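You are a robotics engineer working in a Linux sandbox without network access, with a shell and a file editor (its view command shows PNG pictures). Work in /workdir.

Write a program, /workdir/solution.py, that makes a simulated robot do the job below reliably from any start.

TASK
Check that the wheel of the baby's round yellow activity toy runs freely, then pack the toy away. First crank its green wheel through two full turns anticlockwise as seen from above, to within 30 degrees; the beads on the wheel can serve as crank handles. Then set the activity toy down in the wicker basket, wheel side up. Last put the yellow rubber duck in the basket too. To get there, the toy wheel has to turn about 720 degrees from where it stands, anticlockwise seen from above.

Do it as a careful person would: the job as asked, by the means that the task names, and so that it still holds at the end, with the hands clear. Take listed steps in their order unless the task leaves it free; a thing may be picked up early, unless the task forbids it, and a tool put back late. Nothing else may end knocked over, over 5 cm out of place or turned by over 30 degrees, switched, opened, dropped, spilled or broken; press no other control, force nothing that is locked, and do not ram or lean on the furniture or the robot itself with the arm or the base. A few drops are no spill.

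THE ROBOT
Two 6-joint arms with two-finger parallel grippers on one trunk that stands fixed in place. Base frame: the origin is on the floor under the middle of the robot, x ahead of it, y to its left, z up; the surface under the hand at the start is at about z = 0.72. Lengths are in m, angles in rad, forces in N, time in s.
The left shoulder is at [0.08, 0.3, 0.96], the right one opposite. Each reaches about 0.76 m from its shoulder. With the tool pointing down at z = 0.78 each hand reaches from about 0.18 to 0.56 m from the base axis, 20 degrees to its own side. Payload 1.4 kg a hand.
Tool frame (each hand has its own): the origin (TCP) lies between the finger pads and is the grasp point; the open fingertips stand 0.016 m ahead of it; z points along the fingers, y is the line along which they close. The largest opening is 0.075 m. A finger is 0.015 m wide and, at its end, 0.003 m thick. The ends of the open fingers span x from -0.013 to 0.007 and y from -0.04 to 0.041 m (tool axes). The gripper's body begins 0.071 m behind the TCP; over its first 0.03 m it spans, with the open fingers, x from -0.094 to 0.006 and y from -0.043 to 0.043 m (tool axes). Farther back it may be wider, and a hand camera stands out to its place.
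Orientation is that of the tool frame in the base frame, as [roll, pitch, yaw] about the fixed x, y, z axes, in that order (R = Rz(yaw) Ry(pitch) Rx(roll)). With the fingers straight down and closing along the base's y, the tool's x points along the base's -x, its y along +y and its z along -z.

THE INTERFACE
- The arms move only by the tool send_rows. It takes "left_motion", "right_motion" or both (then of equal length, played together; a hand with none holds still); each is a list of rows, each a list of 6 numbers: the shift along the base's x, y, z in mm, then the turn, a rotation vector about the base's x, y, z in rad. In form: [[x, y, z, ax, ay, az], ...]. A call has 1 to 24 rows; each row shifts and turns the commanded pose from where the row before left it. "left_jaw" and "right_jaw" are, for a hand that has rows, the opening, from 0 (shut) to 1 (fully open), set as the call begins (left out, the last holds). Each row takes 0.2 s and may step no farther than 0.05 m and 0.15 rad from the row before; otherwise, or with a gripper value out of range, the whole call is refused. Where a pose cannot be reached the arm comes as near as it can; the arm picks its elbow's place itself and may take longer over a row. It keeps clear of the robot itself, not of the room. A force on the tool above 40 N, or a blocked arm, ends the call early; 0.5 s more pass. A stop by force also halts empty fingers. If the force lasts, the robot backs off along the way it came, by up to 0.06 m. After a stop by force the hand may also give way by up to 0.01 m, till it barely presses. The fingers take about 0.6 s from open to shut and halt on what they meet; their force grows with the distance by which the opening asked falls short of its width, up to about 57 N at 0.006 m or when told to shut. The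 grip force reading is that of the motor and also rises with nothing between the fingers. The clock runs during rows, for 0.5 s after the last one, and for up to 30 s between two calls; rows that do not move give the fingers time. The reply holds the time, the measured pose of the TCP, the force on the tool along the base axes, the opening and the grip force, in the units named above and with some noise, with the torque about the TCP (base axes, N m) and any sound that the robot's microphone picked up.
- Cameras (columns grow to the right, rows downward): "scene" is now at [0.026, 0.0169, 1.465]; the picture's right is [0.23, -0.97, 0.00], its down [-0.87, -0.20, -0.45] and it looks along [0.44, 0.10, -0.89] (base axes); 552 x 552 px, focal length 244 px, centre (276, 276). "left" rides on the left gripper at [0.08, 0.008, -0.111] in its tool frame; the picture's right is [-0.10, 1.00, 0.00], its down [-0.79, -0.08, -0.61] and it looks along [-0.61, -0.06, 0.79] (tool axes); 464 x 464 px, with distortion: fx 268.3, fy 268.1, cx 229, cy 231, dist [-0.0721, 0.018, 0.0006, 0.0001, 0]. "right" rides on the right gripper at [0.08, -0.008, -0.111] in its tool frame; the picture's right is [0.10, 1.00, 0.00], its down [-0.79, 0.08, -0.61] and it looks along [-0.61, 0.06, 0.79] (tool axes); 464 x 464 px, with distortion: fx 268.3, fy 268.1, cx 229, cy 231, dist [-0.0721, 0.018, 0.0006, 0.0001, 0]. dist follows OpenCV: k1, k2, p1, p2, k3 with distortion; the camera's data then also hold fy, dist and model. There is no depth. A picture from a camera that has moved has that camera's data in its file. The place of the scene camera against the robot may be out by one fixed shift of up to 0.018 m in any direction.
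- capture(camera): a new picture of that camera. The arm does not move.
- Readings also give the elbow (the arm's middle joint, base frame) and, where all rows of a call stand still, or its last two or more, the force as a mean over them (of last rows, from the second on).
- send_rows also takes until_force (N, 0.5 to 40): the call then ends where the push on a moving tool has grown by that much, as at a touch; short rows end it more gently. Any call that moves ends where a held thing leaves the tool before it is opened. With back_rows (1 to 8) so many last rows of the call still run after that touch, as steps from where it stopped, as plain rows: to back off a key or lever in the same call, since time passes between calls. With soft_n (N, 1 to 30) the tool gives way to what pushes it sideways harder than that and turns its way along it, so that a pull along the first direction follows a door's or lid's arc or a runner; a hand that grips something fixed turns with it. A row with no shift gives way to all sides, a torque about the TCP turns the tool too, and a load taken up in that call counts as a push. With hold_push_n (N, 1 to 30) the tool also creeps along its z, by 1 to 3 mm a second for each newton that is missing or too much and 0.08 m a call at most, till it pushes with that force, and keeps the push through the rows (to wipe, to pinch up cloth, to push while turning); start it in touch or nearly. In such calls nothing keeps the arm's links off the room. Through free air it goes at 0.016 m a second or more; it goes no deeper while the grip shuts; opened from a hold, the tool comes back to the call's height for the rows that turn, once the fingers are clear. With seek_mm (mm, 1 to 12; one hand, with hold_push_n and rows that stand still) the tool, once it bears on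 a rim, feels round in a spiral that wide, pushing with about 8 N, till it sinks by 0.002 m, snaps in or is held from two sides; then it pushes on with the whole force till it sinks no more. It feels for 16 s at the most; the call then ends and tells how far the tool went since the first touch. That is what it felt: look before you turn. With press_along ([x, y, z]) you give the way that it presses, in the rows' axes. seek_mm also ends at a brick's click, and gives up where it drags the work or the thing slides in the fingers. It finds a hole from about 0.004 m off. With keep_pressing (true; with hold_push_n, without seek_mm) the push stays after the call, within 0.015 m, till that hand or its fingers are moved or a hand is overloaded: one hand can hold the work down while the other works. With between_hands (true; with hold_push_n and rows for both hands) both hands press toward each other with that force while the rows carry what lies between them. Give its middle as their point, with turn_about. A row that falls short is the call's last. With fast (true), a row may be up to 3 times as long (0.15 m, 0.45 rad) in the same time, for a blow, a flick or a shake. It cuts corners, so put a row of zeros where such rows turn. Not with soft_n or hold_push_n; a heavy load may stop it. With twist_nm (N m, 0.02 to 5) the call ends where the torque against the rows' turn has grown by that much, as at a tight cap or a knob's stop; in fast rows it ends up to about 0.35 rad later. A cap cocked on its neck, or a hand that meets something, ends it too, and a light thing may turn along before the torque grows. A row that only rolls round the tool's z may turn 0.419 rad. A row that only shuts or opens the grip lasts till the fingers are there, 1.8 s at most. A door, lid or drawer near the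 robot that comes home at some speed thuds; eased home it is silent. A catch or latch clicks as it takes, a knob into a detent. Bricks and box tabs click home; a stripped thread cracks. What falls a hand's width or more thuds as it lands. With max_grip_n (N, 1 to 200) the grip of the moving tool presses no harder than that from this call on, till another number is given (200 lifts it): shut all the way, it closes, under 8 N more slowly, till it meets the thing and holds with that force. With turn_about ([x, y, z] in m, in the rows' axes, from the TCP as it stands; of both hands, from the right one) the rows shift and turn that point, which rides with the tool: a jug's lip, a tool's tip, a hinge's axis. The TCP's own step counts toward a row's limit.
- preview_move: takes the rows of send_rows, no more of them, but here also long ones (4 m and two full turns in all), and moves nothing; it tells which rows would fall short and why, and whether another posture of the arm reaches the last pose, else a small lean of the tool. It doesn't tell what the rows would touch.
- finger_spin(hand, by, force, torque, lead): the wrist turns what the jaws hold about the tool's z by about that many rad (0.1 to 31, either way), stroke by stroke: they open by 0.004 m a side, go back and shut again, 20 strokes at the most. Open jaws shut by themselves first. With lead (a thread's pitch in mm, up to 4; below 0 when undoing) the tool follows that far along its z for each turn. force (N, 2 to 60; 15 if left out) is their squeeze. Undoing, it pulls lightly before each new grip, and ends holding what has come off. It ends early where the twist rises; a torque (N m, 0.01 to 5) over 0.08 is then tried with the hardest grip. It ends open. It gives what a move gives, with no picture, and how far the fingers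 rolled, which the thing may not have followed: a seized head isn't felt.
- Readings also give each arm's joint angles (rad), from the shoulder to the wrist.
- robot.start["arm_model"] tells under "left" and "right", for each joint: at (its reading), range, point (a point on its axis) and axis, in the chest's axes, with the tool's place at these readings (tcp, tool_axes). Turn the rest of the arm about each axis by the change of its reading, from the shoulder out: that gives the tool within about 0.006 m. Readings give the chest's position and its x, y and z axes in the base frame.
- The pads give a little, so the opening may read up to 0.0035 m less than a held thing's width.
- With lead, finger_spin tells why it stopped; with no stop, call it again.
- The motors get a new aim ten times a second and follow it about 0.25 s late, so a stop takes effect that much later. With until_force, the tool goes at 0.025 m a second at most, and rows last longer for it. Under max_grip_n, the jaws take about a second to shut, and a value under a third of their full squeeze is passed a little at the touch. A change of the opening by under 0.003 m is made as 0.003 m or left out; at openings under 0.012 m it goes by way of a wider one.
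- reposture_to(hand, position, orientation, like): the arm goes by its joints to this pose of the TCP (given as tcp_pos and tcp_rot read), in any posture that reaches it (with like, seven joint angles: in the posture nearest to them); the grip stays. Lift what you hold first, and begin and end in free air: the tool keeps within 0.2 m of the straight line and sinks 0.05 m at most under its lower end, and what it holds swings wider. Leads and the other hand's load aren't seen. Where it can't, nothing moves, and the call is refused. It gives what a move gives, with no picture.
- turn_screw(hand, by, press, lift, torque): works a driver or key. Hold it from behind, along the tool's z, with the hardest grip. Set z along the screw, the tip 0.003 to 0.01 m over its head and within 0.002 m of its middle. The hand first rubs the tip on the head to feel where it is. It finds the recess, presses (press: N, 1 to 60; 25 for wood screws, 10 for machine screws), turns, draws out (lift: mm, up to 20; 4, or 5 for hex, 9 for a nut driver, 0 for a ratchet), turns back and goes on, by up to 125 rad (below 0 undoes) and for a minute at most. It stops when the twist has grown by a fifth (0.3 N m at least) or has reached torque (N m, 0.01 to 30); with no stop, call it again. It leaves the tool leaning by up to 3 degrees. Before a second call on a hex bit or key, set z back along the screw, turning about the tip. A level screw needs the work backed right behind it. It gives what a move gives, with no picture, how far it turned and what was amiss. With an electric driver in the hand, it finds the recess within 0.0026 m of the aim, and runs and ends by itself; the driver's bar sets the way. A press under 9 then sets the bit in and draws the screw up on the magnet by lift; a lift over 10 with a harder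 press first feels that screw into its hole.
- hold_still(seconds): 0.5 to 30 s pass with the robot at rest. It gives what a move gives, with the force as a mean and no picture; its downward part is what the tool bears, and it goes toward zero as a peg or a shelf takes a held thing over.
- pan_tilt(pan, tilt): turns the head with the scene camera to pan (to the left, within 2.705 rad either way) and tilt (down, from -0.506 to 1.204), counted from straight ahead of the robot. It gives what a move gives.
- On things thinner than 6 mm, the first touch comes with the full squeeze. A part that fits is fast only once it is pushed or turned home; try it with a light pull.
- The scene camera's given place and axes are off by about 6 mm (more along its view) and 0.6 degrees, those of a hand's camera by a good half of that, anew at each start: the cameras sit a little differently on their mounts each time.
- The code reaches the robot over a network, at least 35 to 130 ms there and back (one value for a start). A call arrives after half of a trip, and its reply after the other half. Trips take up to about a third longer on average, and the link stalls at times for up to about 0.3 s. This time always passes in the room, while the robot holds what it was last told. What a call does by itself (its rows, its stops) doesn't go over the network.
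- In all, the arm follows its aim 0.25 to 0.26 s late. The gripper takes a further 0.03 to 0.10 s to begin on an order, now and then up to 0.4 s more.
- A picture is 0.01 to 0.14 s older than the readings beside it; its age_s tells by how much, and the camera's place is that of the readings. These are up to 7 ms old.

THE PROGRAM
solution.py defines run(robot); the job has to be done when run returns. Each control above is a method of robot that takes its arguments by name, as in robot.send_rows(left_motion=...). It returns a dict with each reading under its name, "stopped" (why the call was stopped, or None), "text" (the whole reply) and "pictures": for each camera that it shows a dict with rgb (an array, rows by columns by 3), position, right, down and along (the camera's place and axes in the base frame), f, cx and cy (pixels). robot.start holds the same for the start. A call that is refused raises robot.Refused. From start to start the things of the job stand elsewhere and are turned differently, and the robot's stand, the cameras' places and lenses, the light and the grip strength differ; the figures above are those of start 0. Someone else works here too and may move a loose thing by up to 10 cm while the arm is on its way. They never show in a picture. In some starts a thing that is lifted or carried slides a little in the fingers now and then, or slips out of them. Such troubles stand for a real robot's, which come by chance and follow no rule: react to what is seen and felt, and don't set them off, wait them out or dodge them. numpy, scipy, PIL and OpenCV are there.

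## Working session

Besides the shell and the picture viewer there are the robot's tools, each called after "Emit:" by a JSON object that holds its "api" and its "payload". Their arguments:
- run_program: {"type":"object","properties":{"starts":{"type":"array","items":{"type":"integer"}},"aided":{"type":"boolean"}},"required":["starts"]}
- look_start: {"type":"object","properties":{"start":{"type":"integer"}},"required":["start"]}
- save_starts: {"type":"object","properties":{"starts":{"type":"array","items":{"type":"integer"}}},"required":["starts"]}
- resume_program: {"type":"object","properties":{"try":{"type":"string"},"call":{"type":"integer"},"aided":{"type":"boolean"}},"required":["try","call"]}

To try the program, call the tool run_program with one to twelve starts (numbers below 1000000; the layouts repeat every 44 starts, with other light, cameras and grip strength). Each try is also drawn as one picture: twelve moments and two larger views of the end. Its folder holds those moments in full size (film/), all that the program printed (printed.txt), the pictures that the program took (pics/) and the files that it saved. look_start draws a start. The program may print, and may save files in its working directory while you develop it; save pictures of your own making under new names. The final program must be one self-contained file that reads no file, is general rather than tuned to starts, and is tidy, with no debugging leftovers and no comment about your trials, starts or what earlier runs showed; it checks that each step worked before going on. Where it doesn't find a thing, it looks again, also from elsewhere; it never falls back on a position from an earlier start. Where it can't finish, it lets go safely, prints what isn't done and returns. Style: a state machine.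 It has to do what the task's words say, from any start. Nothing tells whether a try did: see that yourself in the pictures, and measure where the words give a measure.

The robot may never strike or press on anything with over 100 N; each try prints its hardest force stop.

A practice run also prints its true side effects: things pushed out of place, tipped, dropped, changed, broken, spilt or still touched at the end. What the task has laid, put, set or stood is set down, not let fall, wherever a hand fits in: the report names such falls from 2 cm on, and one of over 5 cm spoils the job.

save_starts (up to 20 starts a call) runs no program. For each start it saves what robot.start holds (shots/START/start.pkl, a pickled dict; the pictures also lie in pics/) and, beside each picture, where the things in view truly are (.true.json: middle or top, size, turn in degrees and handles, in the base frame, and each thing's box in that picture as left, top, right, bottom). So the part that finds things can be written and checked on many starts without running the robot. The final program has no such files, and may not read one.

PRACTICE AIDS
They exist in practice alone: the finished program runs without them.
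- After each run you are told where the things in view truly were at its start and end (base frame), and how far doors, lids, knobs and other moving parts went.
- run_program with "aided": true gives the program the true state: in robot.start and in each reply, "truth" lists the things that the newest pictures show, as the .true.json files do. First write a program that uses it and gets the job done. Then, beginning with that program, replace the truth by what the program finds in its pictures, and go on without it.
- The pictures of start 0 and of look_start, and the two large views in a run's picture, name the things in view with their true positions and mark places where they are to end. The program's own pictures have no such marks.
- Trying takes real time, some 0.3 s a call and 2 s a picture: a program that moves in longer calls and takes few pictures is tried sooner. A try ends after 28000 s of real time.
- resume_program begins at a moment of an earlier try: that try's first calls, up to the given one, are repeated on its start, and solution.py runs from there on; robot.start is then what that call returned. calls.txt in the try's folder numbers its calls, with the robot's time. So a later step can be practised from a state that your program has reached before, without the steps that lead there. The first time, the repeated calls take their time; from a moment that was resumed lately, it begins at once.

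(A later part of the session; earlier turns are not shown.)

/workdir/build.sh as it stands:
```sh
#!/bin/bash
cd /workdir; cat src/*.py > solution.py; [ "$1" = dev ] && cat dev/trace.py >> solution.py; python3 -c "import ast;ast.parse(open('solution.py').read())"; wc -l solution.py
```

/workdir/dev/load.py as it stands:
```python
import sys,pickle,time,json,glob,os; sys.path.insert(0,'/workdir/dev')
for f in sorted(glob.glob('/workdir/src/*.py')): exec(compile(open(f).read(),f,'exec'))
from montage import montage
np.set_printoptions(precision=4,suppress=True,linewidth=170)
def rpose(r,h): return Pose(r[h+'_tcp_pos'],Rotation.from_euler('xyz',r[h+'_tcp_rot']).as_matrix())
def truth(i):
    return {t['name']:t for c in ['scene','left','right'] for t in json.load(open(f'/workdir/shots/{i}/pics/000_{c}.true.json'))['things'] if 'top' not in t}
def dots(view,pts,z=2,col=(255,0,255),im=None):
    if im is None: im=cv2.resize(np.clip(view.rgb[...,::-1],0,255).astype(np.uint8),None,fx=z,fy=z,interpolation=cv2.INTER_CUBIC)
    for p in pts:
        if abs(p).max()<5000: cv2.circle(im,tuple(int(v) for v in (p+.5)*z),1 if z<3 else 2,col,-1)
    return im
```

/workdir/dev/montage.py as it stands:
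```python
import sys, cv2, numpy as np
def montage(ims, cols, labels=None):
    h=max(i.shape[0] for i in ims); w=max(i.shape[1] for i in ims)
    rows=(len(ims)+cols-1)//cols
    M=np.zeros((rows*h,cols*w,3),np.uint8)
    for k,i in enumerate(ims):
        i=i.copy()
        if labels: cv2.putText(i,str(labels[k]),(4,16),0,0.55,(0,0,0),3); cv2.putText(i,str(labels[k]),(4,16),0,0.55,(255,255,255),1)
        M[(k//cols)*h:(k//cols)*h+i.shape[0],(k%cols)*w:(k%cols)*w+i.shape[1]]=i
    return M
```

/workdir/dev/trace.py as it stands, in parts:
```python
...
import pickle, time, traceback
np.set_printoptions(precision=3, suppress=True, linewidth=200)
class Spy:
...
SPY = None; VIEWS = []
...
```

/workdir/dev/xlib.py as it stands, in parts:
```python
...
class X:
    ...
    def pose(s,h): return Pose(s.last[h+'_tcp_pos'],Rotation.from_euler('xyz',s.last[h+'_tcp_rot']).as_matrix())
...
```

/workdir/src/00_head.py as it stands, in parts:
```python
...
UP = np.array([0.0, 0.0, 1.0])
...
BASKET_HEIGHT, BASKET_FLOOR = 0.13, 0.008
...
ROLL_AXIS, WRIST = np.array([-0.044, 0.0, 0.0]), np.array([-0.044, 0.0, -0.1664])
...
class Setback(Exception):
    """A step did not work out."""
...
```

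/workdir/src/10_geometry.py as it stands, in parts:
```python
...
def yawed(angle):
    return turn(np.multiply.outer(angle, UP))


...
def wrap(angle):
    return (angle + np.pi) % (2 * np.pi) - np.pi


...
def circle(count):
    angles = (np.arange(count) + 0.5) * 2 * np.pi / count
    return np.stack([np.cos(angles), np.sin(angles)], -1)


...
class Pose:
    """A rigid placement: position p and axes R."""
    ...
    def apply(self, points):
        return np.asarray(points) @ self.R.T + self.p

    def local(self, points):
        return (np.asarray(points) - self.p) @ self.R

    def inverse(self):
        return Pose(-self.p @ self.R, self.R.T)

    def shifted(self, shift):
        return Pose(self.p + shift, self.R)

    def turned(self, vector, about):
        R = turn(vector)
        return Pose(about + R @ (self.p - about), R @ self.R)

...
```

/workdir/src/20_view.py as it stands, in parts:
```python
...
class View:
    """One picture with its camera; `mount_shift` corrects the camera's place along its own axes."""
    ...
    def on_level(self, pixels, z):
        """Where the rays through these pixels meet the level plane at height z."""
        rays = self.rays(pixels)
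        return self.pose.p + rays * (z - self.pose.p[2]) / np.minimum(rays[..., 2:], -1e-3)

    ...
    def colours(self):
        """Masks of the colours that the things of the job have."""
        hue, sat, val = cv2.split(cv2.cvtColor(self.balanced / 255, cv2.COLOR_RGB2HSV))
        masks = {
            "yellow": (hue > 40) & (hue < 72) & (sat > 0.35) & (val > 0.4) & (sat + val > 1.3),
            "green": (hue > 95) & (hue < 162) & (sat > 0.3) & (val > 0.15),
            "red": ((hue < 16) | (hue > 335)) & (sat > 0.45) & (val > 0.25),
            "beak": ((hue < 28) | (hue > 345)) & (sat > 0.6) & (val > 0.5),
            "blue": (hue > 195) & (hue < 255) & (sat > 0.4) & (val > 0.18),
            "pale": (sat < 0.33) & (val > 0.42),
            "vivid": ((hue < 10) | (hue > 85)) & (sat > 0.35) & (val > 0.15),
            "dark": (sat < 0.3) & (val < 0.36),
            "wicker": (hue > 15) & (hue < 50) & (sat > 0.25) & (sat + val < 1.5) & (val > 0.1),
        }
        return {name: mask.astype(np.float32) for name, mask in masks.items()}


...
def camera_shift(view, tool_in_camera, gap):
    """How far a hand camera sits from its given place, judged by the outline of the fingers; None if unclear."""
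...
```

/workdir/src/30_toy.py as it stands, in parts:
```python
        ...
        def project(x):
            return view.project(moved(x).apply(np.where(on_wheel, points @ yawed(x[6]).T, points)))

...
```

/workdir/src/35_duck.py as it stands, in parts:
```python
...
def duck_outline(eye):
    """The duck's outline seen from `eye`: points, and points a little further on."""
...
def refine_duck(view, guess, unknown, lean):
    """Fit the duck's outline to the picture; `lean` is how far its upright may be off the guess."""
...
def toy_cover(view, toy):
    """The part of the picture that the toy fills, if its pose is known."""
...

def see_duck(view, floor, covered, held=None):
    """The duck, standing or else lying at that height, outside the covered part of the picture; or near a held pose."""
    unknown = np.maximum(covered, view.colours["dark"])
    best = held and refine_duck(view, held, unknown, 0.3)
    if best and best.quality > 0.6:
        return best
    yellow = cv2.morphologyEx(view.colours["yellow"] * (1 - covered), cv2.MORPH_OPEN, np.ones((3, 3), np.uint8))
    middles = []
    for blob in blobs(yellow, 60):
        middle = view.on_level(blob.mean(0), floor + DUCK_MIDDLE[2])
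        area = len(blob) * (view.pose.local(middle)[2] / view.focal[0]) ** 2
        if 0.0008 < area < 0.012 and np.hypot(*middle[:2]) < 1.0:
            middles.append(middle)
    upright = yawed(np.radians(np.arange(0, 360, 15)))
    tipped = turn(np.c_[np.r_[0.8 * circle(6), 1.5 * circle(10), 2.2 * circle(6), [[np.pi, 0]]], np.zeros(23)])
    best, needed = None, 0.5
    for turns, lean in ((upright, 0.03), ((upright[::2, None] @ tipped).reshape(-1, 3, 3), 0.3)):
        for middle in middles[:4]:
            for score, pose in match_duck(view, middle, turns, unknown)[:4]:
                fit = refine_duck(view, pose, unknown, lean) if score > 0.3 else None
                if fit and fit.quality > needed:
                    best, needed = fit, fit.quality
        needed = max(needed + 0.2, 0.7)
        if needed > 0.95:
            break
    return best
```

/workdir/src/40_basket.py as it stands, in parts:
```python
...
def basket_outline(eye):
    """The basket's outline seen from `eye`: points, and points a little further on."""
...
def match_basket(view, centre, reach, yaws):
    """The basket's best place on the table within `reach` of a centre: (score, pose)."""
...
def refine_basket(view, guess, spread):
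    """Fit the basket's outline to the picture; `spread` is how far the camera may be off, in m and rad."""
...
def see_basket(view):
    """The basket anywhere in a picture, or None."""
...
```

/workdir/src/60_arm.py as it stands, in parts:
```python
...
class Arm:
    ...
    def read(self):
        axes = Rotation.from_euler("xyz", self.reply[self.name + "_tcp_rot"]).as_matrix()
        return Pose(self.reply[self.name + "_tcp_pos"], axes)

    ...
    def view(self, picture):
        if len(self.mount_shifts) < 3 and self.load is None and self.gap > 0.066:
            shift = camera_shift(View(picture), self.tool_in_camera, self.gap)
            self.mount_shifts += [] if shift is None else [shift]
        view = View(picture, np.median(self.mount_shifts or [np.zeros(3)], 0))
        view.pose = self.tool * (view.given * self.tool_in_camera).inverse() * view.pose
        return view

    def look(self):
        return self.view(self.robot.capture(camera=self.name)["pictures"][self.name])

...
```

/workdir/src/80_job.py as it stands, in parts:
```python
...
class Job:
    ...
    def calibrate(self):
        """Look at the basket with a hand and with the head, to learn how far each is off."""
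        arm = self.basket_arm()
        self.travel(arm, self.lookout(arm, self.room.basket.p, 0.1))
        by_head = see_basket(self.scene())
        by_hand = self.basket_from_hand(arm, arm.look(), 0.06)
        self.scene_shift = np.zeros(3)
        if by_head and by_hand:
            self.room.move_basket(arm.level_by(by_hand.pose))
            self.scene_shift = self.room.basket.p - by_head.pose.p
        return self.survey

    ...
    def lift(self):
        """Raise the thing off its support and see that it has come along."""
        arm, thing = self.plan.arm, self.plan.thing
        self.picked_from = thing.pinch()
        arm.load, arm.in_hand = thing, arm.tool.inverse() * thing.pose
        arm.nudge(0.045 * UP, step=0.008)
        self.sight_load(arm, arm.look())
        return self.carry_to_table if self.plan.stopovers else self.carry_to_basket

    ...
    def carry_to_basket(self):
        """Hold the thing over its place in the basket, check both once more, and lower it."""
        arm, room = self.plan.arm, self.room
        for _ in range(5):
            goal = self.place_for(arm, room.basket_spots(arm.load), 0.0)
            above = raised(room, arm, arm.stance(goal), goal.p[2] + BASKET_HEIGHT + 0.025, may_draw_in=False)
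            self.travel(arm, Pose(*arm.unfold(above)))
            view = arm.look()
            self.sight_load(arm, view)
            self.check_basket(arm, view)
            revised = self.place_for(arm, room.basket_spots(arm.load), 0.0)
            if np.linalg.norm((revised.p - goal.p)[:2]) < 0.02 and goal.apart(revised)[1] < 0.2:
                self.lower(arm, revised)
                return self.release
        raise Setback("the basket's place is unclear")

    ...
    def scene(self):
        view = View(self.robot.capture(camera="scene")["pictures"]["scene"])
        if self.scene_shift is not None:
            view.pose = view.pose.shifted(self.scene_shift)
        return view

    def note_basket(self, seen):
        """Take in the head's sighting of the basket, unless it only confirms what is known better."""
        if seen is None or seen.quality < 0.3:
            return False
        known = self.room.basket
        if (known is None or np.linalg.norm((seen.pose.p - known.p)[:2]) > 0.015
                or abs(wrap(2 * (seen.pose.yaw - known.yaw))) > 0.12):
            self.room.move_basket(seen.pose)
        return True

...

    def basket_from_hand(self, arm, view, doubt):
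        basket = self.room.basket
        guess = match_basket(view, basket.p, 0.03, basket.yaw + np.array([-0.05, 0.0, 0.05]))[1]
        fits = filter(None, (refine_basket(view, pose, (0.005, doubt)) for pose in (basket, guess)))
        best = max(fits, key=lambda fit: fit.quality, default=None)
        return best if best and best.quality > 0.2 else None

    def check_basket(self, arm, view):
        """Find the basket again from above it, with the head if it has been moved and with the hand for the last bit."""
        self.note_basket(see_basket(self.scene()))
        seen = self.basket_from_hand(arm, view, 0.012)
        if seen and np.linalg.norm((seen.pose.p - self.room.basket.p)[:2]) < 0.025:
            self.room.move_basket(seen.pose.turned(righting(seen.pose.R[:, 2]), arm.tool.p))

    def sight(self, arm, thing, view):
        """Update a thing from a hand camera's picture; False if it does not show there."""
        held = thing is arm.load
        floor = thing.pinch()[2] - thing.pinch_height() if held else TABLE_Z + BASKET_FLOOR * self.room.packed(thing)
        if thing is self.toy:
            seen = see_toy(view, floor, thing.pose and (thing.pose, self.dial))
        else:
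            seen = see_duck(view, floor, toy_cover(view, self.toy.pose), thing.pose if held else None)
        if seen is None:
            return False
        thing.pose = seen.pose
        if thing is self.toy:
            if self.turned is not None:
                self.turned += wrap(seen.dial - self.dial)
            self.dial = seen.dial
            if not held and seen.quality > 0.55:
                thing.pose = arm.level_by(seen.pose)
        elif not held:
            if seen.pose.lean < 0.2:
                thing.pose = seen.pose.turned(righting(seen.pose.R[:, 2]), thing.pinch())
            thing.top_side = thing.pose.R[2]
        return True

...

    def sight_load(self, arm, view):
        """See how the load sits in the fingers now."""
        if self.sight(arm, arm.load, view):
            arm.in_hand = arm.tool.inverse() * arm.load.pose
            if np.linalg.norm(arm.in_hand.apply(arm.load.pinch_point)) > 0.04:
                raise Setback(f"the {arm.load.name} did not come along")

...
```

```bash
cd /workdir && wc -l src/*.py; sed 's/np.float64//g' runs/005_start7/printed.txt | cut -c1-260 | head -135
```

```text
   65 src/00_head.py
   84 src/10_geometry.py
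  148 src/20_view.py
  140 src/30_toy.py
  117 src/35_duck.py
   78 src/40_basket.py
  191 src/50_things.py
  151 src/60_arm.py
  161 src/70_plan.py
  382 src/80_job.py
 1517 total
[  0    0.0] survey
      basket by head (array([0.397, 0.221, 0.714]), (1.7), (0.79))
      basket (array([0.397, 0.221]), (1.7)) toy None duck None shift None [array([0., 0., 0.]), array([0., 0., 0.])]
[  3    7.8] calibrate
      #6 basket by hand (array([0.389, 0.228, 0.716]), (2.0), (5.4), (0.47)) was [0.397 0.221] [0.388, 0.225, 0.785] -178.0
      basket (array([0.389, 0.228]), (2.0)) toy None duck None shift [-0.008  0.007  0.006] [array([ 0.501, -5.391,  0.   ]), array([0., 0., 0.])]
[  6   12.3] survey
      basket by head (array([0.389, 0.228, 0.72 ]), (1.7), (0.79))
      basket (array([0.389, 0.228]), (2.0)) toy [ 0.39  -0.046  0.72 ] duck [ 0.588 -0.276  0.713] shift [-0.008  0.007  0.006] [array([ 0.501, -5.391,  0.   ]), array([0., 0., 0.])]
[  8   17.1] decide
      plan right activity toy cost 3.7 yaw -68 tilt 0 stroke 170 stop False
[  8   17.1] approach
      #11  toy q 0.98 at [ 0.39  -0.038  0.738] yaw -5 lean 0.0 in tool [ 4.6 10.7 76.8] miss [ 0.9 -8.9 64.5] turned 0.0 skew [-2.2  2. ] gap 0.0709 ([0.392, -0.043, 0.736], -5.0, 0, 0.0)
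[ 11   23.6] decide
      plan right activity toy cost 3.2 yaw -68 tilt 0 stroke 170 stop False
[ 11   23.6] approach
      #14  toy q 0.97 at [ 0.39  -0.038  0.739] yaw -6 lean 0.0 in tool [ 1.   1.6 75.5] miss [ 2.1 -2.2 62.7] turned 0.0 skew [-2.2  2.2] gap 0.0709 ([0.392, -0.043, 0.736], -5.0, 0, 0.0)
[ 14   25.6] grip
      #18  toy q 0.94 at [ 0.389 -0.037  0.739] yaw -6 lean 0.0 in tool [-1.9  0.3 36.9] miss [ 0.1 -0.2 24.1] turned 0.0 skew [-2.1  2.1] gap 0.0709 ([0.392, -0.043, 0.736], -5.0, 0, 0.0)
      #22  toy q 0.91 at [ 0.389 -0.037  0.739] yaw -5 lean 0.0 in tool [-2.2  0.8 18.3] miss [-0.4 -0.6  5.5] turned 0.0 skew [-2.   2.1] gap 0.0709 ([0.392, -0.043, 0.736], -5.0, 0, 0.0)
      #24  toy q 0.89 at [ 0.389 -0.037  0.739] yaw -5 lean 0.0 in tool [-1.6 -0.  12.7] miss [ 0.4 -0.2 -0.1] turned 0.0 skew [-2.   2.3] gap 0.0709 ([0.392, -0.043, 0.736], -5.0, 0, 0.0)
[ 25   34.9] crank
      #31  toy q 0.95 at [ 0.393 -0.041  0.74 ] yaw -3 lean 0.0 in tool [-1.2 -3.9 68.9] miss [ 0.2 -3.4 56.2] turned 166.3 skew [-2.   2.3] gap 0.0707 ([0.397, -0.046, 0.737], -1.0, 0, 166.0)
[ 31   46.0] decide
      plan right activity toy cost 3.2 yaw -68 tilt 0 stroke 170 stop False
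[ 31   46.0] approach
      #35  toy q 0.97 at [ 0.395 -0.042  0.739] yaw -3 lean 0.0 in tool [-5.5  2.8 72.9] miss [-4.   0.2 60.1] turned 166.0 skew [-2.2  2.2] gap 0.0707 ([0.397, -0.046, 0.737], -1.0, 0, 166.0)
[ 35   53.4] grip
      #38  toy q 0.97 at [ 0.395 -0.042  0.739] yaw -2 lean 0.0 in tool [-2.   1.6 38.2] miss [-0.7 -1.4 25.4] turned 165.9 skew [-2.1  2.1] gap 0.0707 ([0.397, -0.046, 0.737], -1.0, 0, 166.0)
      #46  toy q 0.94 at [ 0.395 -0.041  0.74 ] yaw -2 lean 0.0 in tool [ 0.1 -1.3 20.1] miss [ 2.4 -0.   7.3] turned 165.9 skew [-2.   2.3] gap 0.0707 ([0.397, -0.046, 0.737], -1.0, 0, 166.0)
      #52  toy q 0.91 at [ 0.394 -0.04   0.739] yaw -2 lean 0.0 in tool [-0.5  0.5 13.5] miss [ 1.  -1.2  0.7] turned 165.9 skew [-2.1  2.2] gap 0.0707 ([0.397, -0.046, 0.737], -1.0, 0, 166.0)
[ 53   68.3] crank
      #59  toy q 0.96 at [ 0.397 -0.043  0.74 ] yaw 2 lean 0.0 in tool [-0.1 -7.  68.3] miss [-2.8 -4.9 55.7] turned 330.6 skew [-2.1  2.2] gap 0.0709 ([0.401, -0.048, 0.737], 3.0, 0, 330.3)
[ 59   79.2] decide
      plan right activity toy cost 3.0 yaw -107 tilt 0 stroke 180 stop False
[ 59   79.2] approach
      #63  toy q 0.96 at [ 0.4   -0.044  0.739] yaw 2 lean 0.0 in tool [-4.8  6.  73.5] miss [-6.2  1.3 60.7] turned 330.5 skew [-2.2  2.3] gap 0.0709 ([0.401, -0.048, 0.737], 3.0, 0, 330.3)
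[ 63   87.8] grip
      #67  toy q 0.88 at [ 0.4   -0.044  0.739] yaw 2 lean 0.0 in tool [-1.3  0.6 37. ] miss [-0.1 -1.1 24.2] turned 330.5 skew [-2.   2.2] gap 0.0709 ([0.401, -0.048, 0.737], 3.0, 0, 330.3)
      #70  toy q 0.86 at [ 0.399 -0.042  0.739] yaw 3 lean 0.0 in tool [ 0.   0.4 18.4] miss [ 0.3 -2.   5.6] turned 330.4 skew [-2.   2.2] gap 0.0709 ([0.401, -0.048, 0.737], 3.0, 0, 330.3)
      #78  toy q 0.84 at [ 0.399 -0.042  0.739] yaw 3 lean 0.0 in tool [-2.5 -0.3 11.3] miss [ 0.1  0.6 -1.5] turned 330.3 skew [-2.   2.2] gap 0.0709 ([0.401, -0.048, 0.737], 3.0, 0, 330.3)
      #86  toy q 0.83 at [ 0.4   -0.043  0.739] yaw 2 lean 0.0 in tool [-2.8 -1.4 14.3] miss [0.9 1.2 1.5] turned 330.4 skew [-2.1  2.3] gap 0.0709 ([0.401, -0.048, 0.737], 3.0, 0, 330.3)
      #92  toy q 0.85 at [ 0.399 -0.042  0.739] yaw 3 lean 0.0 in tool [-2.2 -0.4 13.7] miss [0.3 0.3 0.9] turned 330.4 skew [-2.   2.4] gap 0.0709 ([0.401, -0.048, 0.737], 3.0, 0, 330.3)
[ 93  111.8] crank
      #99  toy q 0.92 at [ 0.401 -0.044  0.741] yaw 3 lean 0.0 in tool [-3.8 -4.5 71.6] miss [-1.5 -5.5 58.9] turned 509.3 skew [-2.1  2.2] gap 0.0707 ([0.405, -0.049, 0.737], 4.0, 0, 509.1)
[ 99  123.2] decide
      plan right activity toy cost 3.0 yaw -107 tilt 0 stroke 180 stop False
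[ 99  123.2] approach
      #103  toy q 0.96 at [ 0.404 -0.045  0.739] yaw 3 lean 0.0 in tool [-4.   5.  74.8] miss [-4.8  0.8 62. ] turned 508.9 skew [-2.1  2.2] gap 0.0707 ([0.405, -0.049, 0.737], 4.0, 0, 509.1)
[103  131.0] grip
      #107  toy q 0.91 at [ 0.404 -0.045  0.739] yaw 3 lean 0.0 in tool [-0.7  1.6 36.5] miss [-0.8 -1.8 23.7] turned 509.1 skew [-2.   2.2] gap 0.0707 ([0.405, -0.049, 0.737], 4.0, 0, 509.1)
      #110  toy q 0.89 at [ 0.403 -0.044  0.739] yaw 3 lean 0.0 in tool [-0.7 -0.5 18. ] miss [ 1.  -1.1  5.2] turned 509.1 skew [-1.9  2.3] gap 0.0707 ([0.405, -0.049, 0.737], 4.0, 0, 509.1)
      #115  toy q 0.84 at [ 0.403 -0.044  0.739] yaw 3 lean 0.0 in tool [-1.7 -0.7 12.2] miss [ 0.7  0.1 -0.6] turned 509.2 skew [-1.9  2.3] gap 0.0707 ([0.405, -0.049, 0.737], 4.0, 0, 509.1)
[116  141.9] crank
      #122  toy q 0.93 at [ 0.405 -0.048  0.741] yaw 4 lean 0.0 in tool [-3.5 -4.7 68.1] miss [-2.  -5.5 55.4] turned 687.5 skew [-2.1  2.3] gap 0.0707 ([0.408, -0.052, 0.737], 5.0, 0, 687.2)
[122  153.2] decide
      plan right activity toy cost 3.0 yaw 54 tilt 0 stroke 33 stop False
[122  153.2] approach
      #125  toy q 0.98 at [ 0.406 -0.049  0.74 ] yaw 4 lean 0.0 in tool [ 0.6 -1.9 80.6] miss [-2.3  2.7 67.8] turned 687.4 skew [-2.1  2.2] gap 0.0707 ([0.408, -0.052, 0.737], 5.0, 0, 687.2)
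[125  155.6] grip
      #132  toy q 0.96 at [ 0.406 -0.048  0.741] yaw 4 lean 0.0 in tool [-1.9  1.4 37.9] miss [ 1.3  0.  25.1] turned 687.4 skew [-2.2  2.4] gap 0.0707 ([0.408, -0.052, 0.737], 5.0, 0, 687.2)
      #140  toy q 0.94 at [ 0.405 -0.048  0.74 ] yaw 4 lean 0.0 in tool [-3.8 -0.9 15.7] miss [-0.8 -1.7  2.9] turned 687.4 skew [-2.2  2.3] gap 0.0707 ([0.408, -0.052, 0.737], 5.0, 0, 687.2)
      #145  toy q 0.92 at [ 0.405 -0.047  0.74 ] yaw 4 lean 0.0 in tool [-2.5  0.4 13.3] miss [ 0.4 -0.4  0.5] turned 687.3 skew [-2.2  2.3] gap 0.0707 ([0.408, -0.052, 0.737], 5.0, 0, 687.2)
[146  173.5] crank
      #151  toy q 0.96 at [ 0.408 -0.048  0.74 ] yaw 5 lean 0.0 in tool [-2.8 -2.9 70.4] miss [-0.  -1.  57.6] turned 718.1 skew [-1.9  2.3] gap 0.0707 ([0.412, -0.053, 0.737], 6.0, 0, 718.0)
[151  179.1] survey
      basket by head (array([0.389, 0.228, 0.72 ]), (1.7), (0.79))
      basket (array([0.389, 0.228]), (2.0)) toy [ 0.408 -0.048  0.724] duck [ 0.588 -0.276  0.713] shift [-0.008  0.007  0.006] [array([ 0.501, -5.391,  0.   ]), array([-1.934,  2.298,  0.   ])]
[154  187.8] decide
      plan left activity toy cost 4.8 yaw 35 tilt 16 stroke 0 stop False
[154  187.8] approach
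      #159  toy q 0.90 at [ 0.419 -0.043  0.734] yaw 6 lean 0.0 in tool [-3.1 10.3 92.2] miss [-27.3  -6.5  73.5] turned 718.1 skew [ 1.5 -5. ] gap 0.0709 ([0.412, -0.053, 0.737], 6.0, 0, 718.0)
[159  198.9] decide
      plan left activity toy cost 3.8 yaw 34 tilt 16 stroke 0 stop False
[159  198.9] approach
      #162  toy q 0.89 at [ 0.419 -0.044  0.733] yaw 6 lean 0.0 in tool [ 3.5 -0.8 79.1] miss [-14.9   3.1  63.1] turned 717.9 skew [ 1.6 -4.9] gap 0.0709 ([0.412, -0.053, 0.737], 6.0, 0, 718.0)
[162  201.6] grip
      #166  toy q 0.82 at [ 0.418 -0.045  0.734] yaw 6 lean 0.0 in tool [-0.2 -1.3 36.9] miss [-6.3  2.5 21.6] turned 717.7 skew [ 1.5 -4.9] gap 0.0709 ([0.412, -0.053, 0.737], 6.0, 0, 718.0)
      #172  toy q 0.79 at [ 0.418 -0.045  0.734] yaw 6 lean 0.0 in tool [ 0.3 -0.4 20.8] miss [-1.7  0.7  6.2] turned 717.4 skew [ 1.4 -4.8] gap 0.0709 ([0.412, -0.053, 0.737], 6.0, 0, 718.0)
      #180  toy q 0.75 at [ 0.418 -0.045  0.734] yaw 6 lean 0.0 in tool [ 1.6 -0.8 12.5] miss [ 1.7  0.5 -1.4] turned 717.4 skew [ 1.4 -4.7] gap 0.0709 ([0.412, -0.053, 0.737], 6.0, 0, 718.0)
      #188  toy q 0.75 at [ 0.417 -0.047  0.734] yaw 6 lean 0.0 in tool [ 1.3 -1.  14.5] miss [0.9 0.8 0.4] turned 717.5 skew [ 1.4 -4.7] gap 0.0709 ([0.412, -0.053, 0.737], 6.0, 0, 718.0)
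[189  224.0] lift
      #191  toy q 0.77 at [ 0.413 -0.041  0.769] yaw 7 lean 1.1 in tool [ 1.5 -0.1 15.2]  turned 717.0 skew [ 1.4 -4.7] gap 0.0558 ([0.408, -0.048, 0.771], 6.0, 1, 717.4)
[191  225.9] carry_to_basket
      #194  toy q 0.73 at [0.437 0.23  0.891] yaw -3 lean 1.7 in tool [ 1.3 -0.2 15.2]  turned 717.1 skew [ 1.4 -4.7] gap 0.0558 ([0.437, 0.228, 0.897], -4.0, 1, 717.5)
      basket by head (array([0.39 , 0.228, 0.718]), (1.5), (0.58))
      #195 basket by hand None was [0.389 0.228] [0.388, 0.225, 0.785] -178.0
      lowered: miss [ 3.7  1.7 -7.8] trail [ 1.4 -1.2 13.2] z [21.  18.2 14.6  9.8  5.5  2.7 -1.3 -3.4 -3.9 -4.2 -4.3] Fz [1.2, -0.9, 0.7, 0.2, 0.1, 0.2, 0.6, 1.0, 2.4, 5.8, 8.0]
[206  243.7] release
      #210  toy q 0.78 at [0.444 0.231 0.736] yaw 9 lean 0.0 in tool [ 0.7 -0.4 75.6] miss [-17.8   3.3  58.6] turned 715.5 skew [ 0.9 -5.4] gap 0.0707 ([0.443, 0.231, 0.745], 8.0, 0, 715.5)
[210  247.2] survey
      basket by head (array([0.389, 0.228, 0.719]), (1.7), (0.79))
      basket (array([0.389, 0.228]), (2.0)) toy [0.444 0.231 0.72 ] duck [ 0.588 -0.276  0.713] shift [-0.008  0.007  0.006] [array([ 0.87 , -5.383,  0.   ]), array([-1.934,  2.298,  0.   ])]
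[213  253.3] decide
      plan right rubber duck cost 5.6 yaw -2 tilt 16 stroke 0 stop True
[213  253.3] approach
      #216 duck q 0.93 at [ 0.58  -0.27   0.757] yaw 2 lean 0.0 in tool [ 4.6  5.1 58.5] miss [-7.6 -5.5 55.6]  gap 0.0677 ([0.58, -0.268, 0.758], 2.0, 0, '')
[216  261.4] decide
      plan right rubber duck cost 4.6 yaw -3 tilt 16 stroke 0 stop True
[216  261.4] approach
      #219 duck q 0.87 at [ 0.58  -0.268  0.758] yaw 2 lean 0.0 in tool [-7.6  3.  58.1] miss [-17.8  -3.1  52.4]  gap 0.0677 ([0.58, -0.268, 0.758], 2.0, 0, '')
[219  264.7] grip
      #221 duck q 0.89 at [ 0.58  -0.268  0.757] yaw 3 lean 0.0 in tool [ 5.  -1.2 44.3] miss [-4.3  1.1 41.9]  gap 0.0677 ([0.58, -0.268, 0.758], 2.0, 0, '')
      #228 duck q 0.82 at [ 0.581 -0.269  0.758] yaw 4 lean 0.0 in tool [-4.1 -0.8  9.7] miss [-2.   0.8  6.4]  gap 0.0677 ([0.58, -0.268, 0.758], 2.0, 0, '')
      #236 duck q 0.82 at [ 0.581 -0.269  0.757] yaw 3 lean 0.0 in tool [-6.  -0.9  0.3] miss [-1.2  0.9 -3.1]  gap 0.0677 ([0.58, -0.268, 0.758], 2.0, 0, '')
      #241 duck q 0.80 at [ 0.581 -0.27   0.758] yaw 3 lean 0.0 in tool [-4.6 -0.8  1.7] miss [-0.3  0.8 -1.4]  gap 0.0677 ([0.58, -0.268, 0.758], 2.0, 0, '')
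[242  284.4] lift
      #244 duck q 0.75 at [ 0.58  -0.27   0.799] yaw 2 lean 0.9 in tool [-2.3 -0.2  3.2]   gap 0.0425 ([0.579, -0.267, 0.797], 3.0, 0, '')
[244  286.2] carry_to_table
      #246 duck q 0.74 at [ 0.373 -0.032  0.785] yaw 1 lean 2.3 in tool [-2.6  0.2  3.4]   gap 0.0425 ([0.377, -0.041, 0.784], 3.0, 1, '')
      lowered: miss [2.5 2.6 3.7] trail [ 2.1  1.4 12.7] z [15.  13.5 12.4 10.8  7.5  4.   3.6  3.2] Fz [-0.7, -0.2, 0.7, 2.2, 1.9, 2.7, 4.4, 6.5]
[254  297.9] release
      #258 duck q 0.92 at [ 0.377 -0.028  0.758] yaw 3 lean 0.0 in tool [-5.   1.7 66. ] miss [-19.8  -4.3  59.6]  gap 0.0625 ([0.381, -0.036, 0.758], 3.0, 0, '')
[258  301.4] survey
      basket by head (array([0.389, 0.228, 0.72 ]), (1.7), (0.79))
      basket (array([0.389, 0.228]), (2.0)) toy [0.444 0.231 0.72 ] duck [ 0.377 -0.028  0.727] shift [-0.008  0.007  0.006] [array([ 0.87 , -5.383,  0.   ]), array([-1.934,  2.298,  0.   ])]
[260  307.1] decide
      plan left rubber duck cost 2.5 yaw 44 tilt 8 stroke 0 stop False
[260  307.1] approach
      #265 duck q 0.87 at [ 0.385 -0.027  0.753] yaw 4 lean 0.0 in tool [-13.4   2.6  78.1] miss [-19.9  -2.3  73. ]  gap 0.0679 ([0.381, -0.036, 0.758], 3.0, 0, '')
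[265  319.4] grip
      #271 rubber duck NOT SEEN ([0.381, -0.036, 0.758], 3.0, 0, '')
      #272 rubber duck NOT SEEN ([0.381, -0.036, 0.758], 3.0, 0, '')
Setback: the rubber duck is not in view
[272  324.6] recover
[273  327.5] survey
      basket by head (array([0.389, 0.228, 0.719]), (1.7), (0.79))
      basket (array([0.389, 0.228]), (2.0)) toy [0.444 0.231 0.72 ] duck [ 0.381 -0.037  0.719] shift [-0.008  0.007  0.006] [array([ 0.87 , -5.383,  0.   ]), array([-1.934,  2.298,  0.   ])]
[277  335.7] decide
      plan left rubber duck cost 2.6 yaw 45 tilt 8 stroke 0 stop False
[277  335.7] approach
      #282 duck q 0.89 at [ 0.387 -0.026  0.753] yaw 5 lean 0.0 in tool [-11.9  10.2  69.7] miss [-17.   -9.9  65.1]  gap 0.0679 ([0.381, -0.036, 0.758], 3.0, 0, '')
[282  347.8] decide
      plan left rubber duck cost 1.5 yaw 43 tilt 8 stroke 0 stop False
[282  347.8] approach
```

View /workdir/runs/005_start7/film.png

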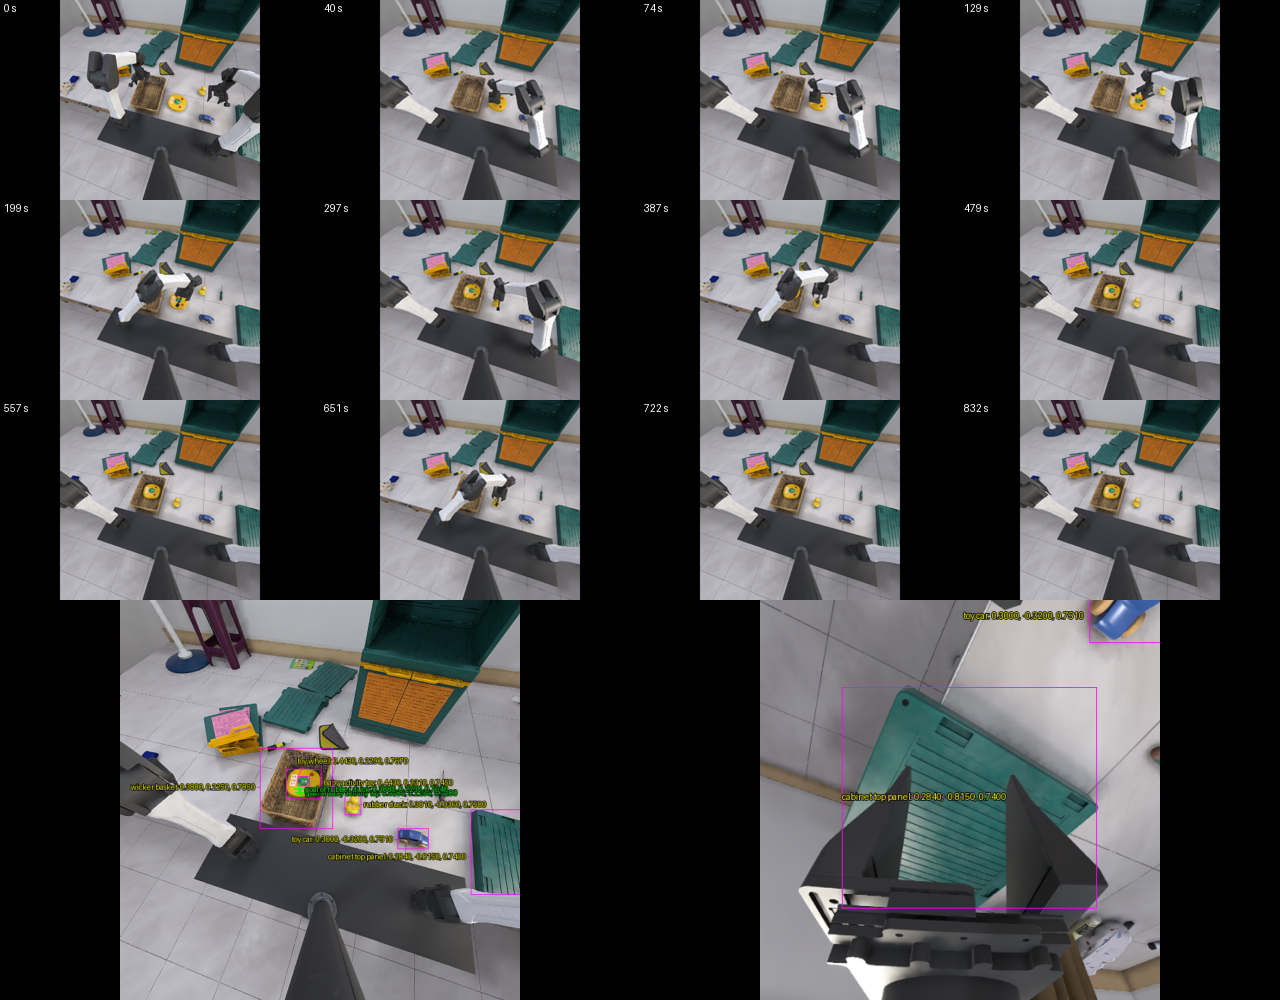

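```bash
cd /workdir && cat >> dev/load.py <<'E'
def runlog(d):
    return pickle.load(open(f'/workdir/runs/{d}/log.pkl','rb'))
def views(d,L=None):
    start,log,V=L or runlog(d); out=[]
    for n,name,p,R,before,held,toy in V:
        k=n-1
        while not (log[k][0]=='capture' and log[k][1]['camera']!='scene'): k-=1
        v=View(log[k][2]['pictures'][log[k][1]['camera']]); v.pose=Pose(p,R)
        out.append(dict(n=n,name=name,v=v,before=before and Pose(*before),held=held,toy=toy and Pose(*toy),truth={t['name']:t for t in log[k][2].get('truth',[]) if 'top' not in t}))
    return out
E
python3 - <<'E'
exec(open('dev/load.py').read())
V=views('005_start7'); ims=[]
for e in V:
    if e['n'] in (265,271,244,195):
        v=e['v']
        if e['name']=='basket': uv=v.project(e['before'].apply(basket_outline(e['before'].local(v.pose.p))[0]))
        else: uv=v.project(e['before'].apply(duck_outline(e['before'].local(v.pose.p))[0]))
        ims.append(dots(v,uv,z=1)); ims.append(np.uint8(255*np.dstack([v.colours['dark'],v.colours['yellow'],v.colours['pale']])))
cv2.imwrite('view/m0.png',montage(ims,4))
E
```

```text
(no output)
```

View /workdir/view/m0.png

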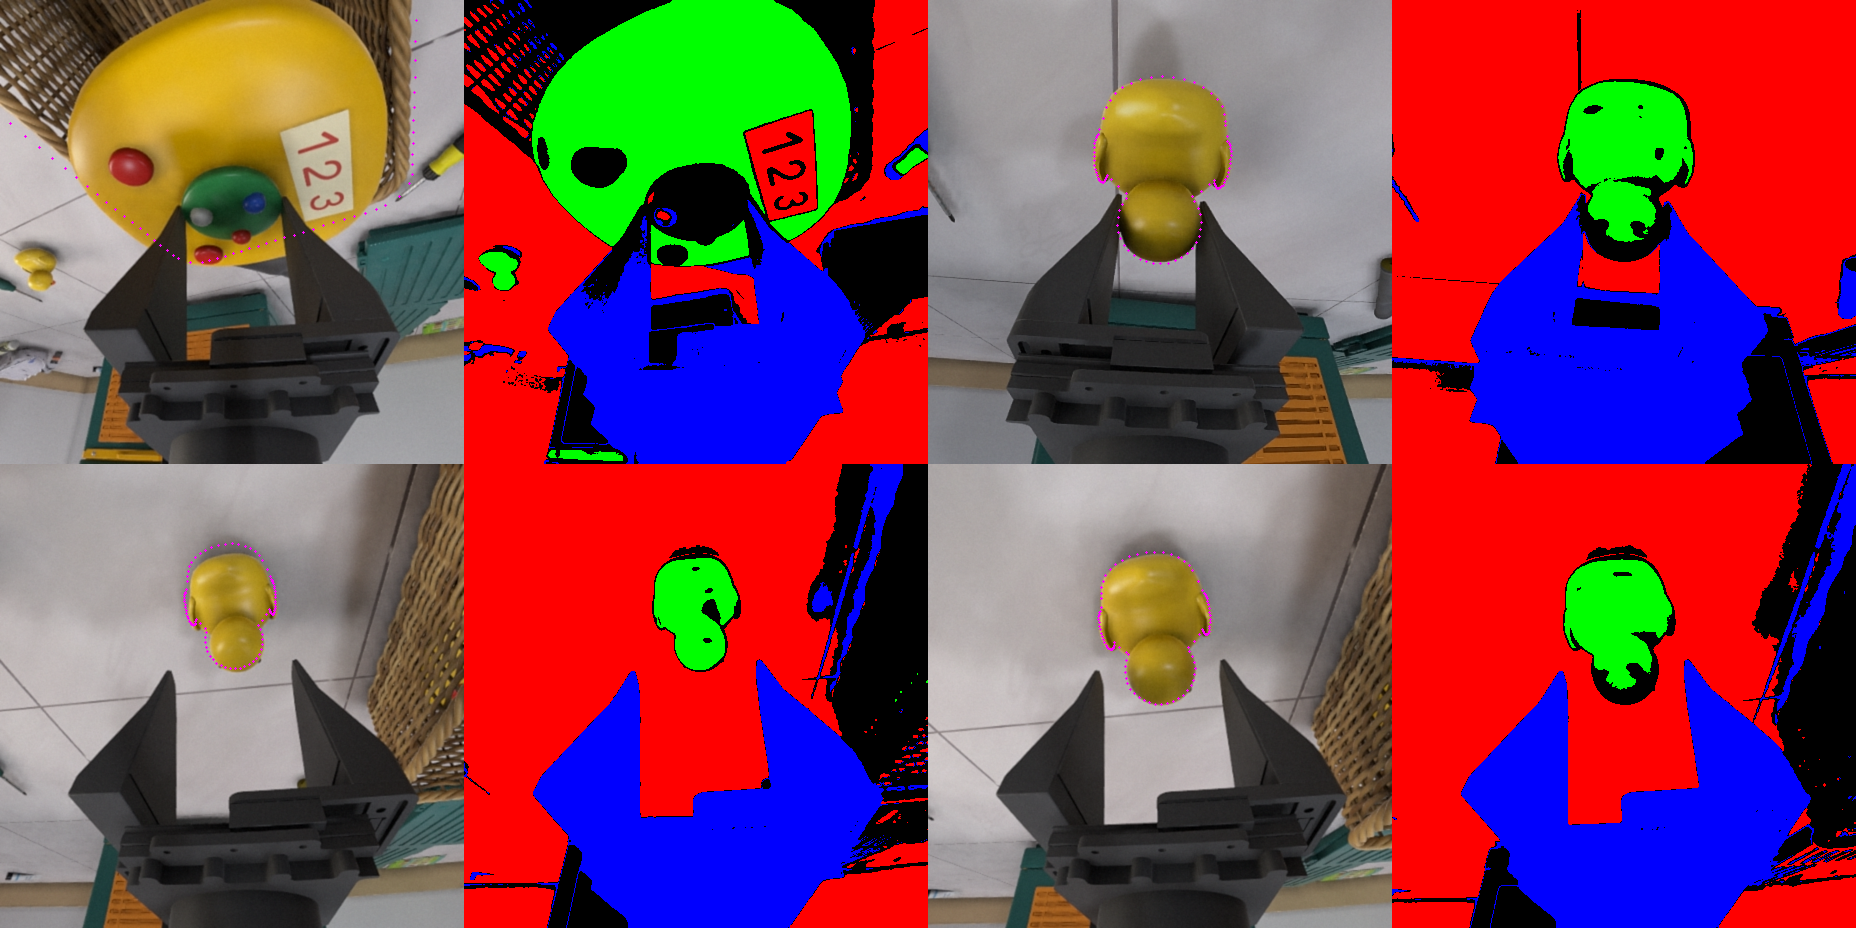

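```bash
cd /workdir && python3 - <<'E'
exec(open('dev/load.py').read())
V=views('005_start7')
for e in V:
    if e['n'] in (271,244,195):
        v=e['v']; hsv=cv2.cvtColor(v.balanced/255,cv2.COLOR_RGB2HSV)
        if e['n']==271: R=[('head',hsv[200:235,215:250]),('wicker',hsv[50:200,410:460])]
        elif e['n']==244: R=[('head',hsv[200:250,205:260])]
        else: R=[('wicker',hsv[0:50,70:150]),('wicker2',hsv[20:150,390:405]),('toy',hsv[20:100,200:340])]
        for n,r in R: print(e['n'],n,np.percentile(r.reshape(-1,3),[2,20,50,80,98],0).T.round(2).tolist())
for s in (15,16,17):
    log=pickle.load(open(f'runs/004_start{s}/log.pkl','rb'))
    L=[l[2]['pictures']['left'] for l in log if 'left' in l[2].get('pictures',{})]
    v=View(L[4]); hsv=cv2.cvtColor(v.balanced/255,cv2.COLOR_RGB2HSV); print(s,np.percentile(hsv[20:150,150:330].reshape(-1,3),[2,20,50,80,98],0).T.round(2).tolist())
E
```

```text
195 wicker [[28.22, 31.78, 33.54, 35.76, 46.87], [0.28, 0.46, 0.56, 0.7, 0.99], [0.09, 0.15, 0.22, 0.34, 0.67]]
195 wicker2 [[30.74, 33.87, 35.07, 35.92, 37.01], [0.32, 0.45, 0.49, 0.53, 0.66], [0.17, 0.3, 0.42, 0.5, 0.57]]
195 toy [[43.41, 45.19, 46.59, 47.13, 47.7], [0.56, 0.72, 0.83, 0.88, 0.95], [0.74, 0.81, 0.84, 0.86, 0.88]]
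244 head [[46.49, 48.09, 48.79, 49.3, 50.34], [0.53, 0.79, 0.83, 0.9, 0.93], [0.23, 0.37, 0.56, 0.65, 0.69]]
271 head [[48.04, 49.14, 49.69, 50.08, 50.56], [0.54, 0.76, 0.81, 0.84, 0.87], [0.42, 0.44, 0.49, 0.56, 0.66]]
271 wicker [[12.14, 24.22, 30.1, 35.72, 39.74], [0.03, 0.1, 0.17, 0.45, 0.56], [0.2, 0.29, 0.35, 0.4, 0.48]]
15 [[32.11, 34.01, 35.67, 37.37, 39.61], [0.34, 0.4, 0.44, 0.48, 0.56], [0.21, 0.33, 0.44, 0.55, 0.69]]
16 [[31.01, 33.9, 35.62, 37.22, 39.48], [0.36, 0.42, 0.48, 0.55, 0.68], [0.22, 0.33, 0.43, 0.52, 0.65]]
17 [[31.18, 33.53, 35.28, 36.91, 39.34], [0.34, 0.39, 0.43, 0.48, 0.56], [0.18, 0.29, 0.38, 0.48, 0.59]]
```

```bash
cd /workdir && python3 - <<'E'
s=open('src/20_view.py').read()
s=s.replace('''            "yellow": (hue > 40) & (hue < 72) & (sat > 0.35) & (val > 0.4) & (sat + val > 1.3),
''','''            "yellow": (hue > 40) & (hue < 72) & (sat > 0.35) & ((sat + val > 1.3) | shaded_yellow),
''').replace('''        masks = {
''','''        shaded_yellow = (hue > 44) & (hue < 60) & (sat > 0.55) & (val > 0.22)
        masks = {
''').replace('''(sat > 0.25) & (sat + val < 1.5) & (val > 0.1),''','''(sat > 0.25) & (sat + val < 1.5) & (val > 0.1) & ~shaded_yellow,''')
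open('src/20_view.py','w').write(s)
s=open('src/35_duck.py').read()
s=s.replace('''def see_duck(view, floor, covered, held=None):
    """The duck, standing or else lying at that height, outside the covered part of the picture; or near a held pose."""
    unknown = np.maximum(covered, view.colours["dark"])
    best = held and refine_duck(view, held, unknown, 0.3)
    if best and best.quality > 0.6:
        return best
''','''def see_duck(view, floor, covered, expected=None, lean=0.03):
    """The duck outside the covered part of a picture: where expected, else standing or else lying at that height."""
    unknown = np.maximum(covered, view.colours["dark"])
    near = expected and refine_duck(view, expected, unknown, lean)
    if near and near.quality > 0.7:
        return near
''').replace('''    best, needed = None, 0.5
''','''    best, needed = (near, near.quality + 0.05) if near and near.quality > 0.5 else (None, 0.5)
''')
open('src/35_duck.py','w').write(s)
s=open('src/80_job.py').read()
s=s.replace('''seen = see_duck(view, floor, toy_cover(view, self.toy.pose), thing.pose if held else None)''','''lean = 0.3 if held or (thing.pose and thing.pose.lean > 0.2) else 0.03
            seen = see_duck(view, floor, toy_cover(view, self.toy.pose), thing.pose, lean)''')
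a=s.index('    def basket_from_hand'); b=s.index('    def sight(self')
s=s[:a]+s[b:]
s=s.replace('''        by_head = see_basket(self.scene())
        by_hand = self.basket_from_hand(arm, arm.look(), 0.06)
        self.scene_shift = np.zeros(3)
        if by_head and by_hand:
''','''        by_head = see_basket(self.scene())
        by_hand = by_head and see_basket_near(arm.look(), by_head.pose)
        self.scene_shift = np.zeros(3)
        if by_hand:
''')
s=s.replace('''            view = arm.look()
            self.sight_load(arm, view)
            self.check_basket(arm, view)
''','''            self.sight_load(arm)
            if not self.note_basket(see_basket(self.scene())):
                raise Setback("the basket is not in view")
''').replace("self.sight_load(arm, arm.look())","self.sight_load(arm)").replace('''    def sight_load(self, arm, view):
        """See how the load sits in the fingers now."""
        if self.sight(arm, arm.load, view):''','''    def sight_load(self, arm):
        """See how the load sits in the fingers now."""
        if self.sight(arm, arm.load, arm.look()):''')
s=s.replace('''[:2]) > 0.015
                or abs(wrap(2 * (seen.pose.yaw - known.yaw))) > 0.12):''','''[:2]) > 0.006
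                or abs(wrap(2 * (seen.pose.yaw - known.yaw))) > 0.06):''')
open('src/80_job.py','w').write(s)
s=open('src/40_basket.py').read()
s=s.rstrip('\n')+'''


def see_basket_near(view, rough):
    """The basket near a rough pose, in the picture of a hand that may be some degrees askew; or None."""
    guess = match_basket(view, rough.p, 0.04, rough.yaw + np.array([-0.06, 0.0, 0.06]))[1]
    askew = [guess.turned([*way, 0], view.pose.p) for way in np.r_[[[0, 0]], 0.06 * circle(6)]]
    middle = guess.apply(BASKET_HEIGHT * UP)
    guesses = [pose.shifted(view.on_level(view.project(middle), pose.apply(BASKET_HEIGHT * UP)[2])
                            - pose.apply(BASKET_HEIGHT * UP)) for pose in askew]
    fits = filter(None, (refine_basket(view, pose, (0.01, 0.06)) for pose in guesses))
    best = max(fits, key=lambda fit: fit.quality, default=None)
    return best if best and best.quality > 0.3 else None


'''
open('src/40_basket.py','w').write(s)
s=open('dev/trace.py').read()
a=s.index('_bfh = '); b=s.index('_nb = ')
s=s[:a]+'''_sbn = see_basket_near
def see_basket_near(view, rough):
    r = _sbn(view, rough); T = SPY.truth.get('wicker basket', {})
    VIEWS.append((SPY.n, 'basket', view.pose.p, view.pose.R, (rough.p, rough.R), False, None))
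    print(f'      #{SPY.n} basket by hand', r and (r.pose.p, round(np.degrees(r.pose.yaw), 1), round(np.degrees(r.pose.lean), 1), round(r.quality, 2)), 'was', rough.p, T.get('centre'), T.get('yaw'))
    return r
'''+s[b:]
s=s.replace("np.set_printoptions(precision=3, suppress=True, linewidth=200)","np.set_printoptions(precision=3, suppress=True, linewidth=200, legacy='1.25')")
open('dev/trace.py','w').write(s)
E
python3 - <<'E'
exec(open('/workdir/dev/load.py').read())
for s in (15,16,17):
    log=pickle.load(open(f'runs/004_start{s}/log.pkl','rb')); st=log[0][2]; T=truth(s)['wicker basket']
    tic=View(st['pictures']['left']).given.inverse()*rpose(st,'left')
    L=[l[2]['pictures']['left'] for l in log if 'left' in l[2].get('pictures',{})]
    sh=[camera_shift(View(p),tic,.075) for p in L]; sh=np.median([x for x in sh if x is not None],0)
    for p in L[1:5]:
        v=View(p,sh); t0=time.time(); b=see_basket_near(v,Pose([T['centre'][0]+.015,T['centre'][1]-.01,.72],yawed(np.radians(T['yaw']))))
        if b is None: print(None); continue
        tool=v.given*tic; P=b.pose.turned(np.cross(b.pose.R[:,2],UP),tool.apply(ROLL_AXIS))
        print(s,((P.p-[*T['centre'][:2],.72])*1000).round(1),round((np.degrees(b.pose.yaw)-T['yaw']+90)%180-90,1),np.degrees(np.cross(b.pose.R[:,2],UP))[:2].round(1),round(b.quality,2),round(time.time()-t0,2))
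E
./build.sh dev
```

```text
15 [ 1.2  1.  -3.1] 0.9 [0.1 1.7] 0.65 0.17
15 [ 2.8  0.4 -3.8] 0.8 [0.1 1.4] 0.44 0.17
15 [ 1.  -2.5 -3.3] 0.9 [-0.3  1.6] 0.72 0.17
15 [ 3.4 -2.6 -2.5] 0.8 [-0.1  1.2] 0.5 0.17
16 [ 7.3 -8.6  9.1] 1.5 [-0.6  0.1] 0.63 0.16
16 [ 6.3 -9.7  8.6] 1.0 [ 0.8 -0.1] 0.57 0.15
16 [-4.  -5.3 -2. ] 0.5 [1.6 3. ] 0.65 0.16
16 [-0.3 -4.5 -0.1] 0.2 [1.7 2.3] 0.43 0.16
17 [ 2.5 -0.6 -5.6] 0.6 [ 3.  -3.4] 0.5 0.16
17 [ 3.7 -3.1 -5.6] 0.3 [ 2.5 -3.8] 0.34 0.14
17 [ 2.  -0.4 -6.1] 0.3 [ 2.8 -3.4] 0.52 0.16
17 [ 1.8 -0.4 -5.1] 0.3 [ 2.6 -3.6] 0.37 0.17
1596 solution.py
```

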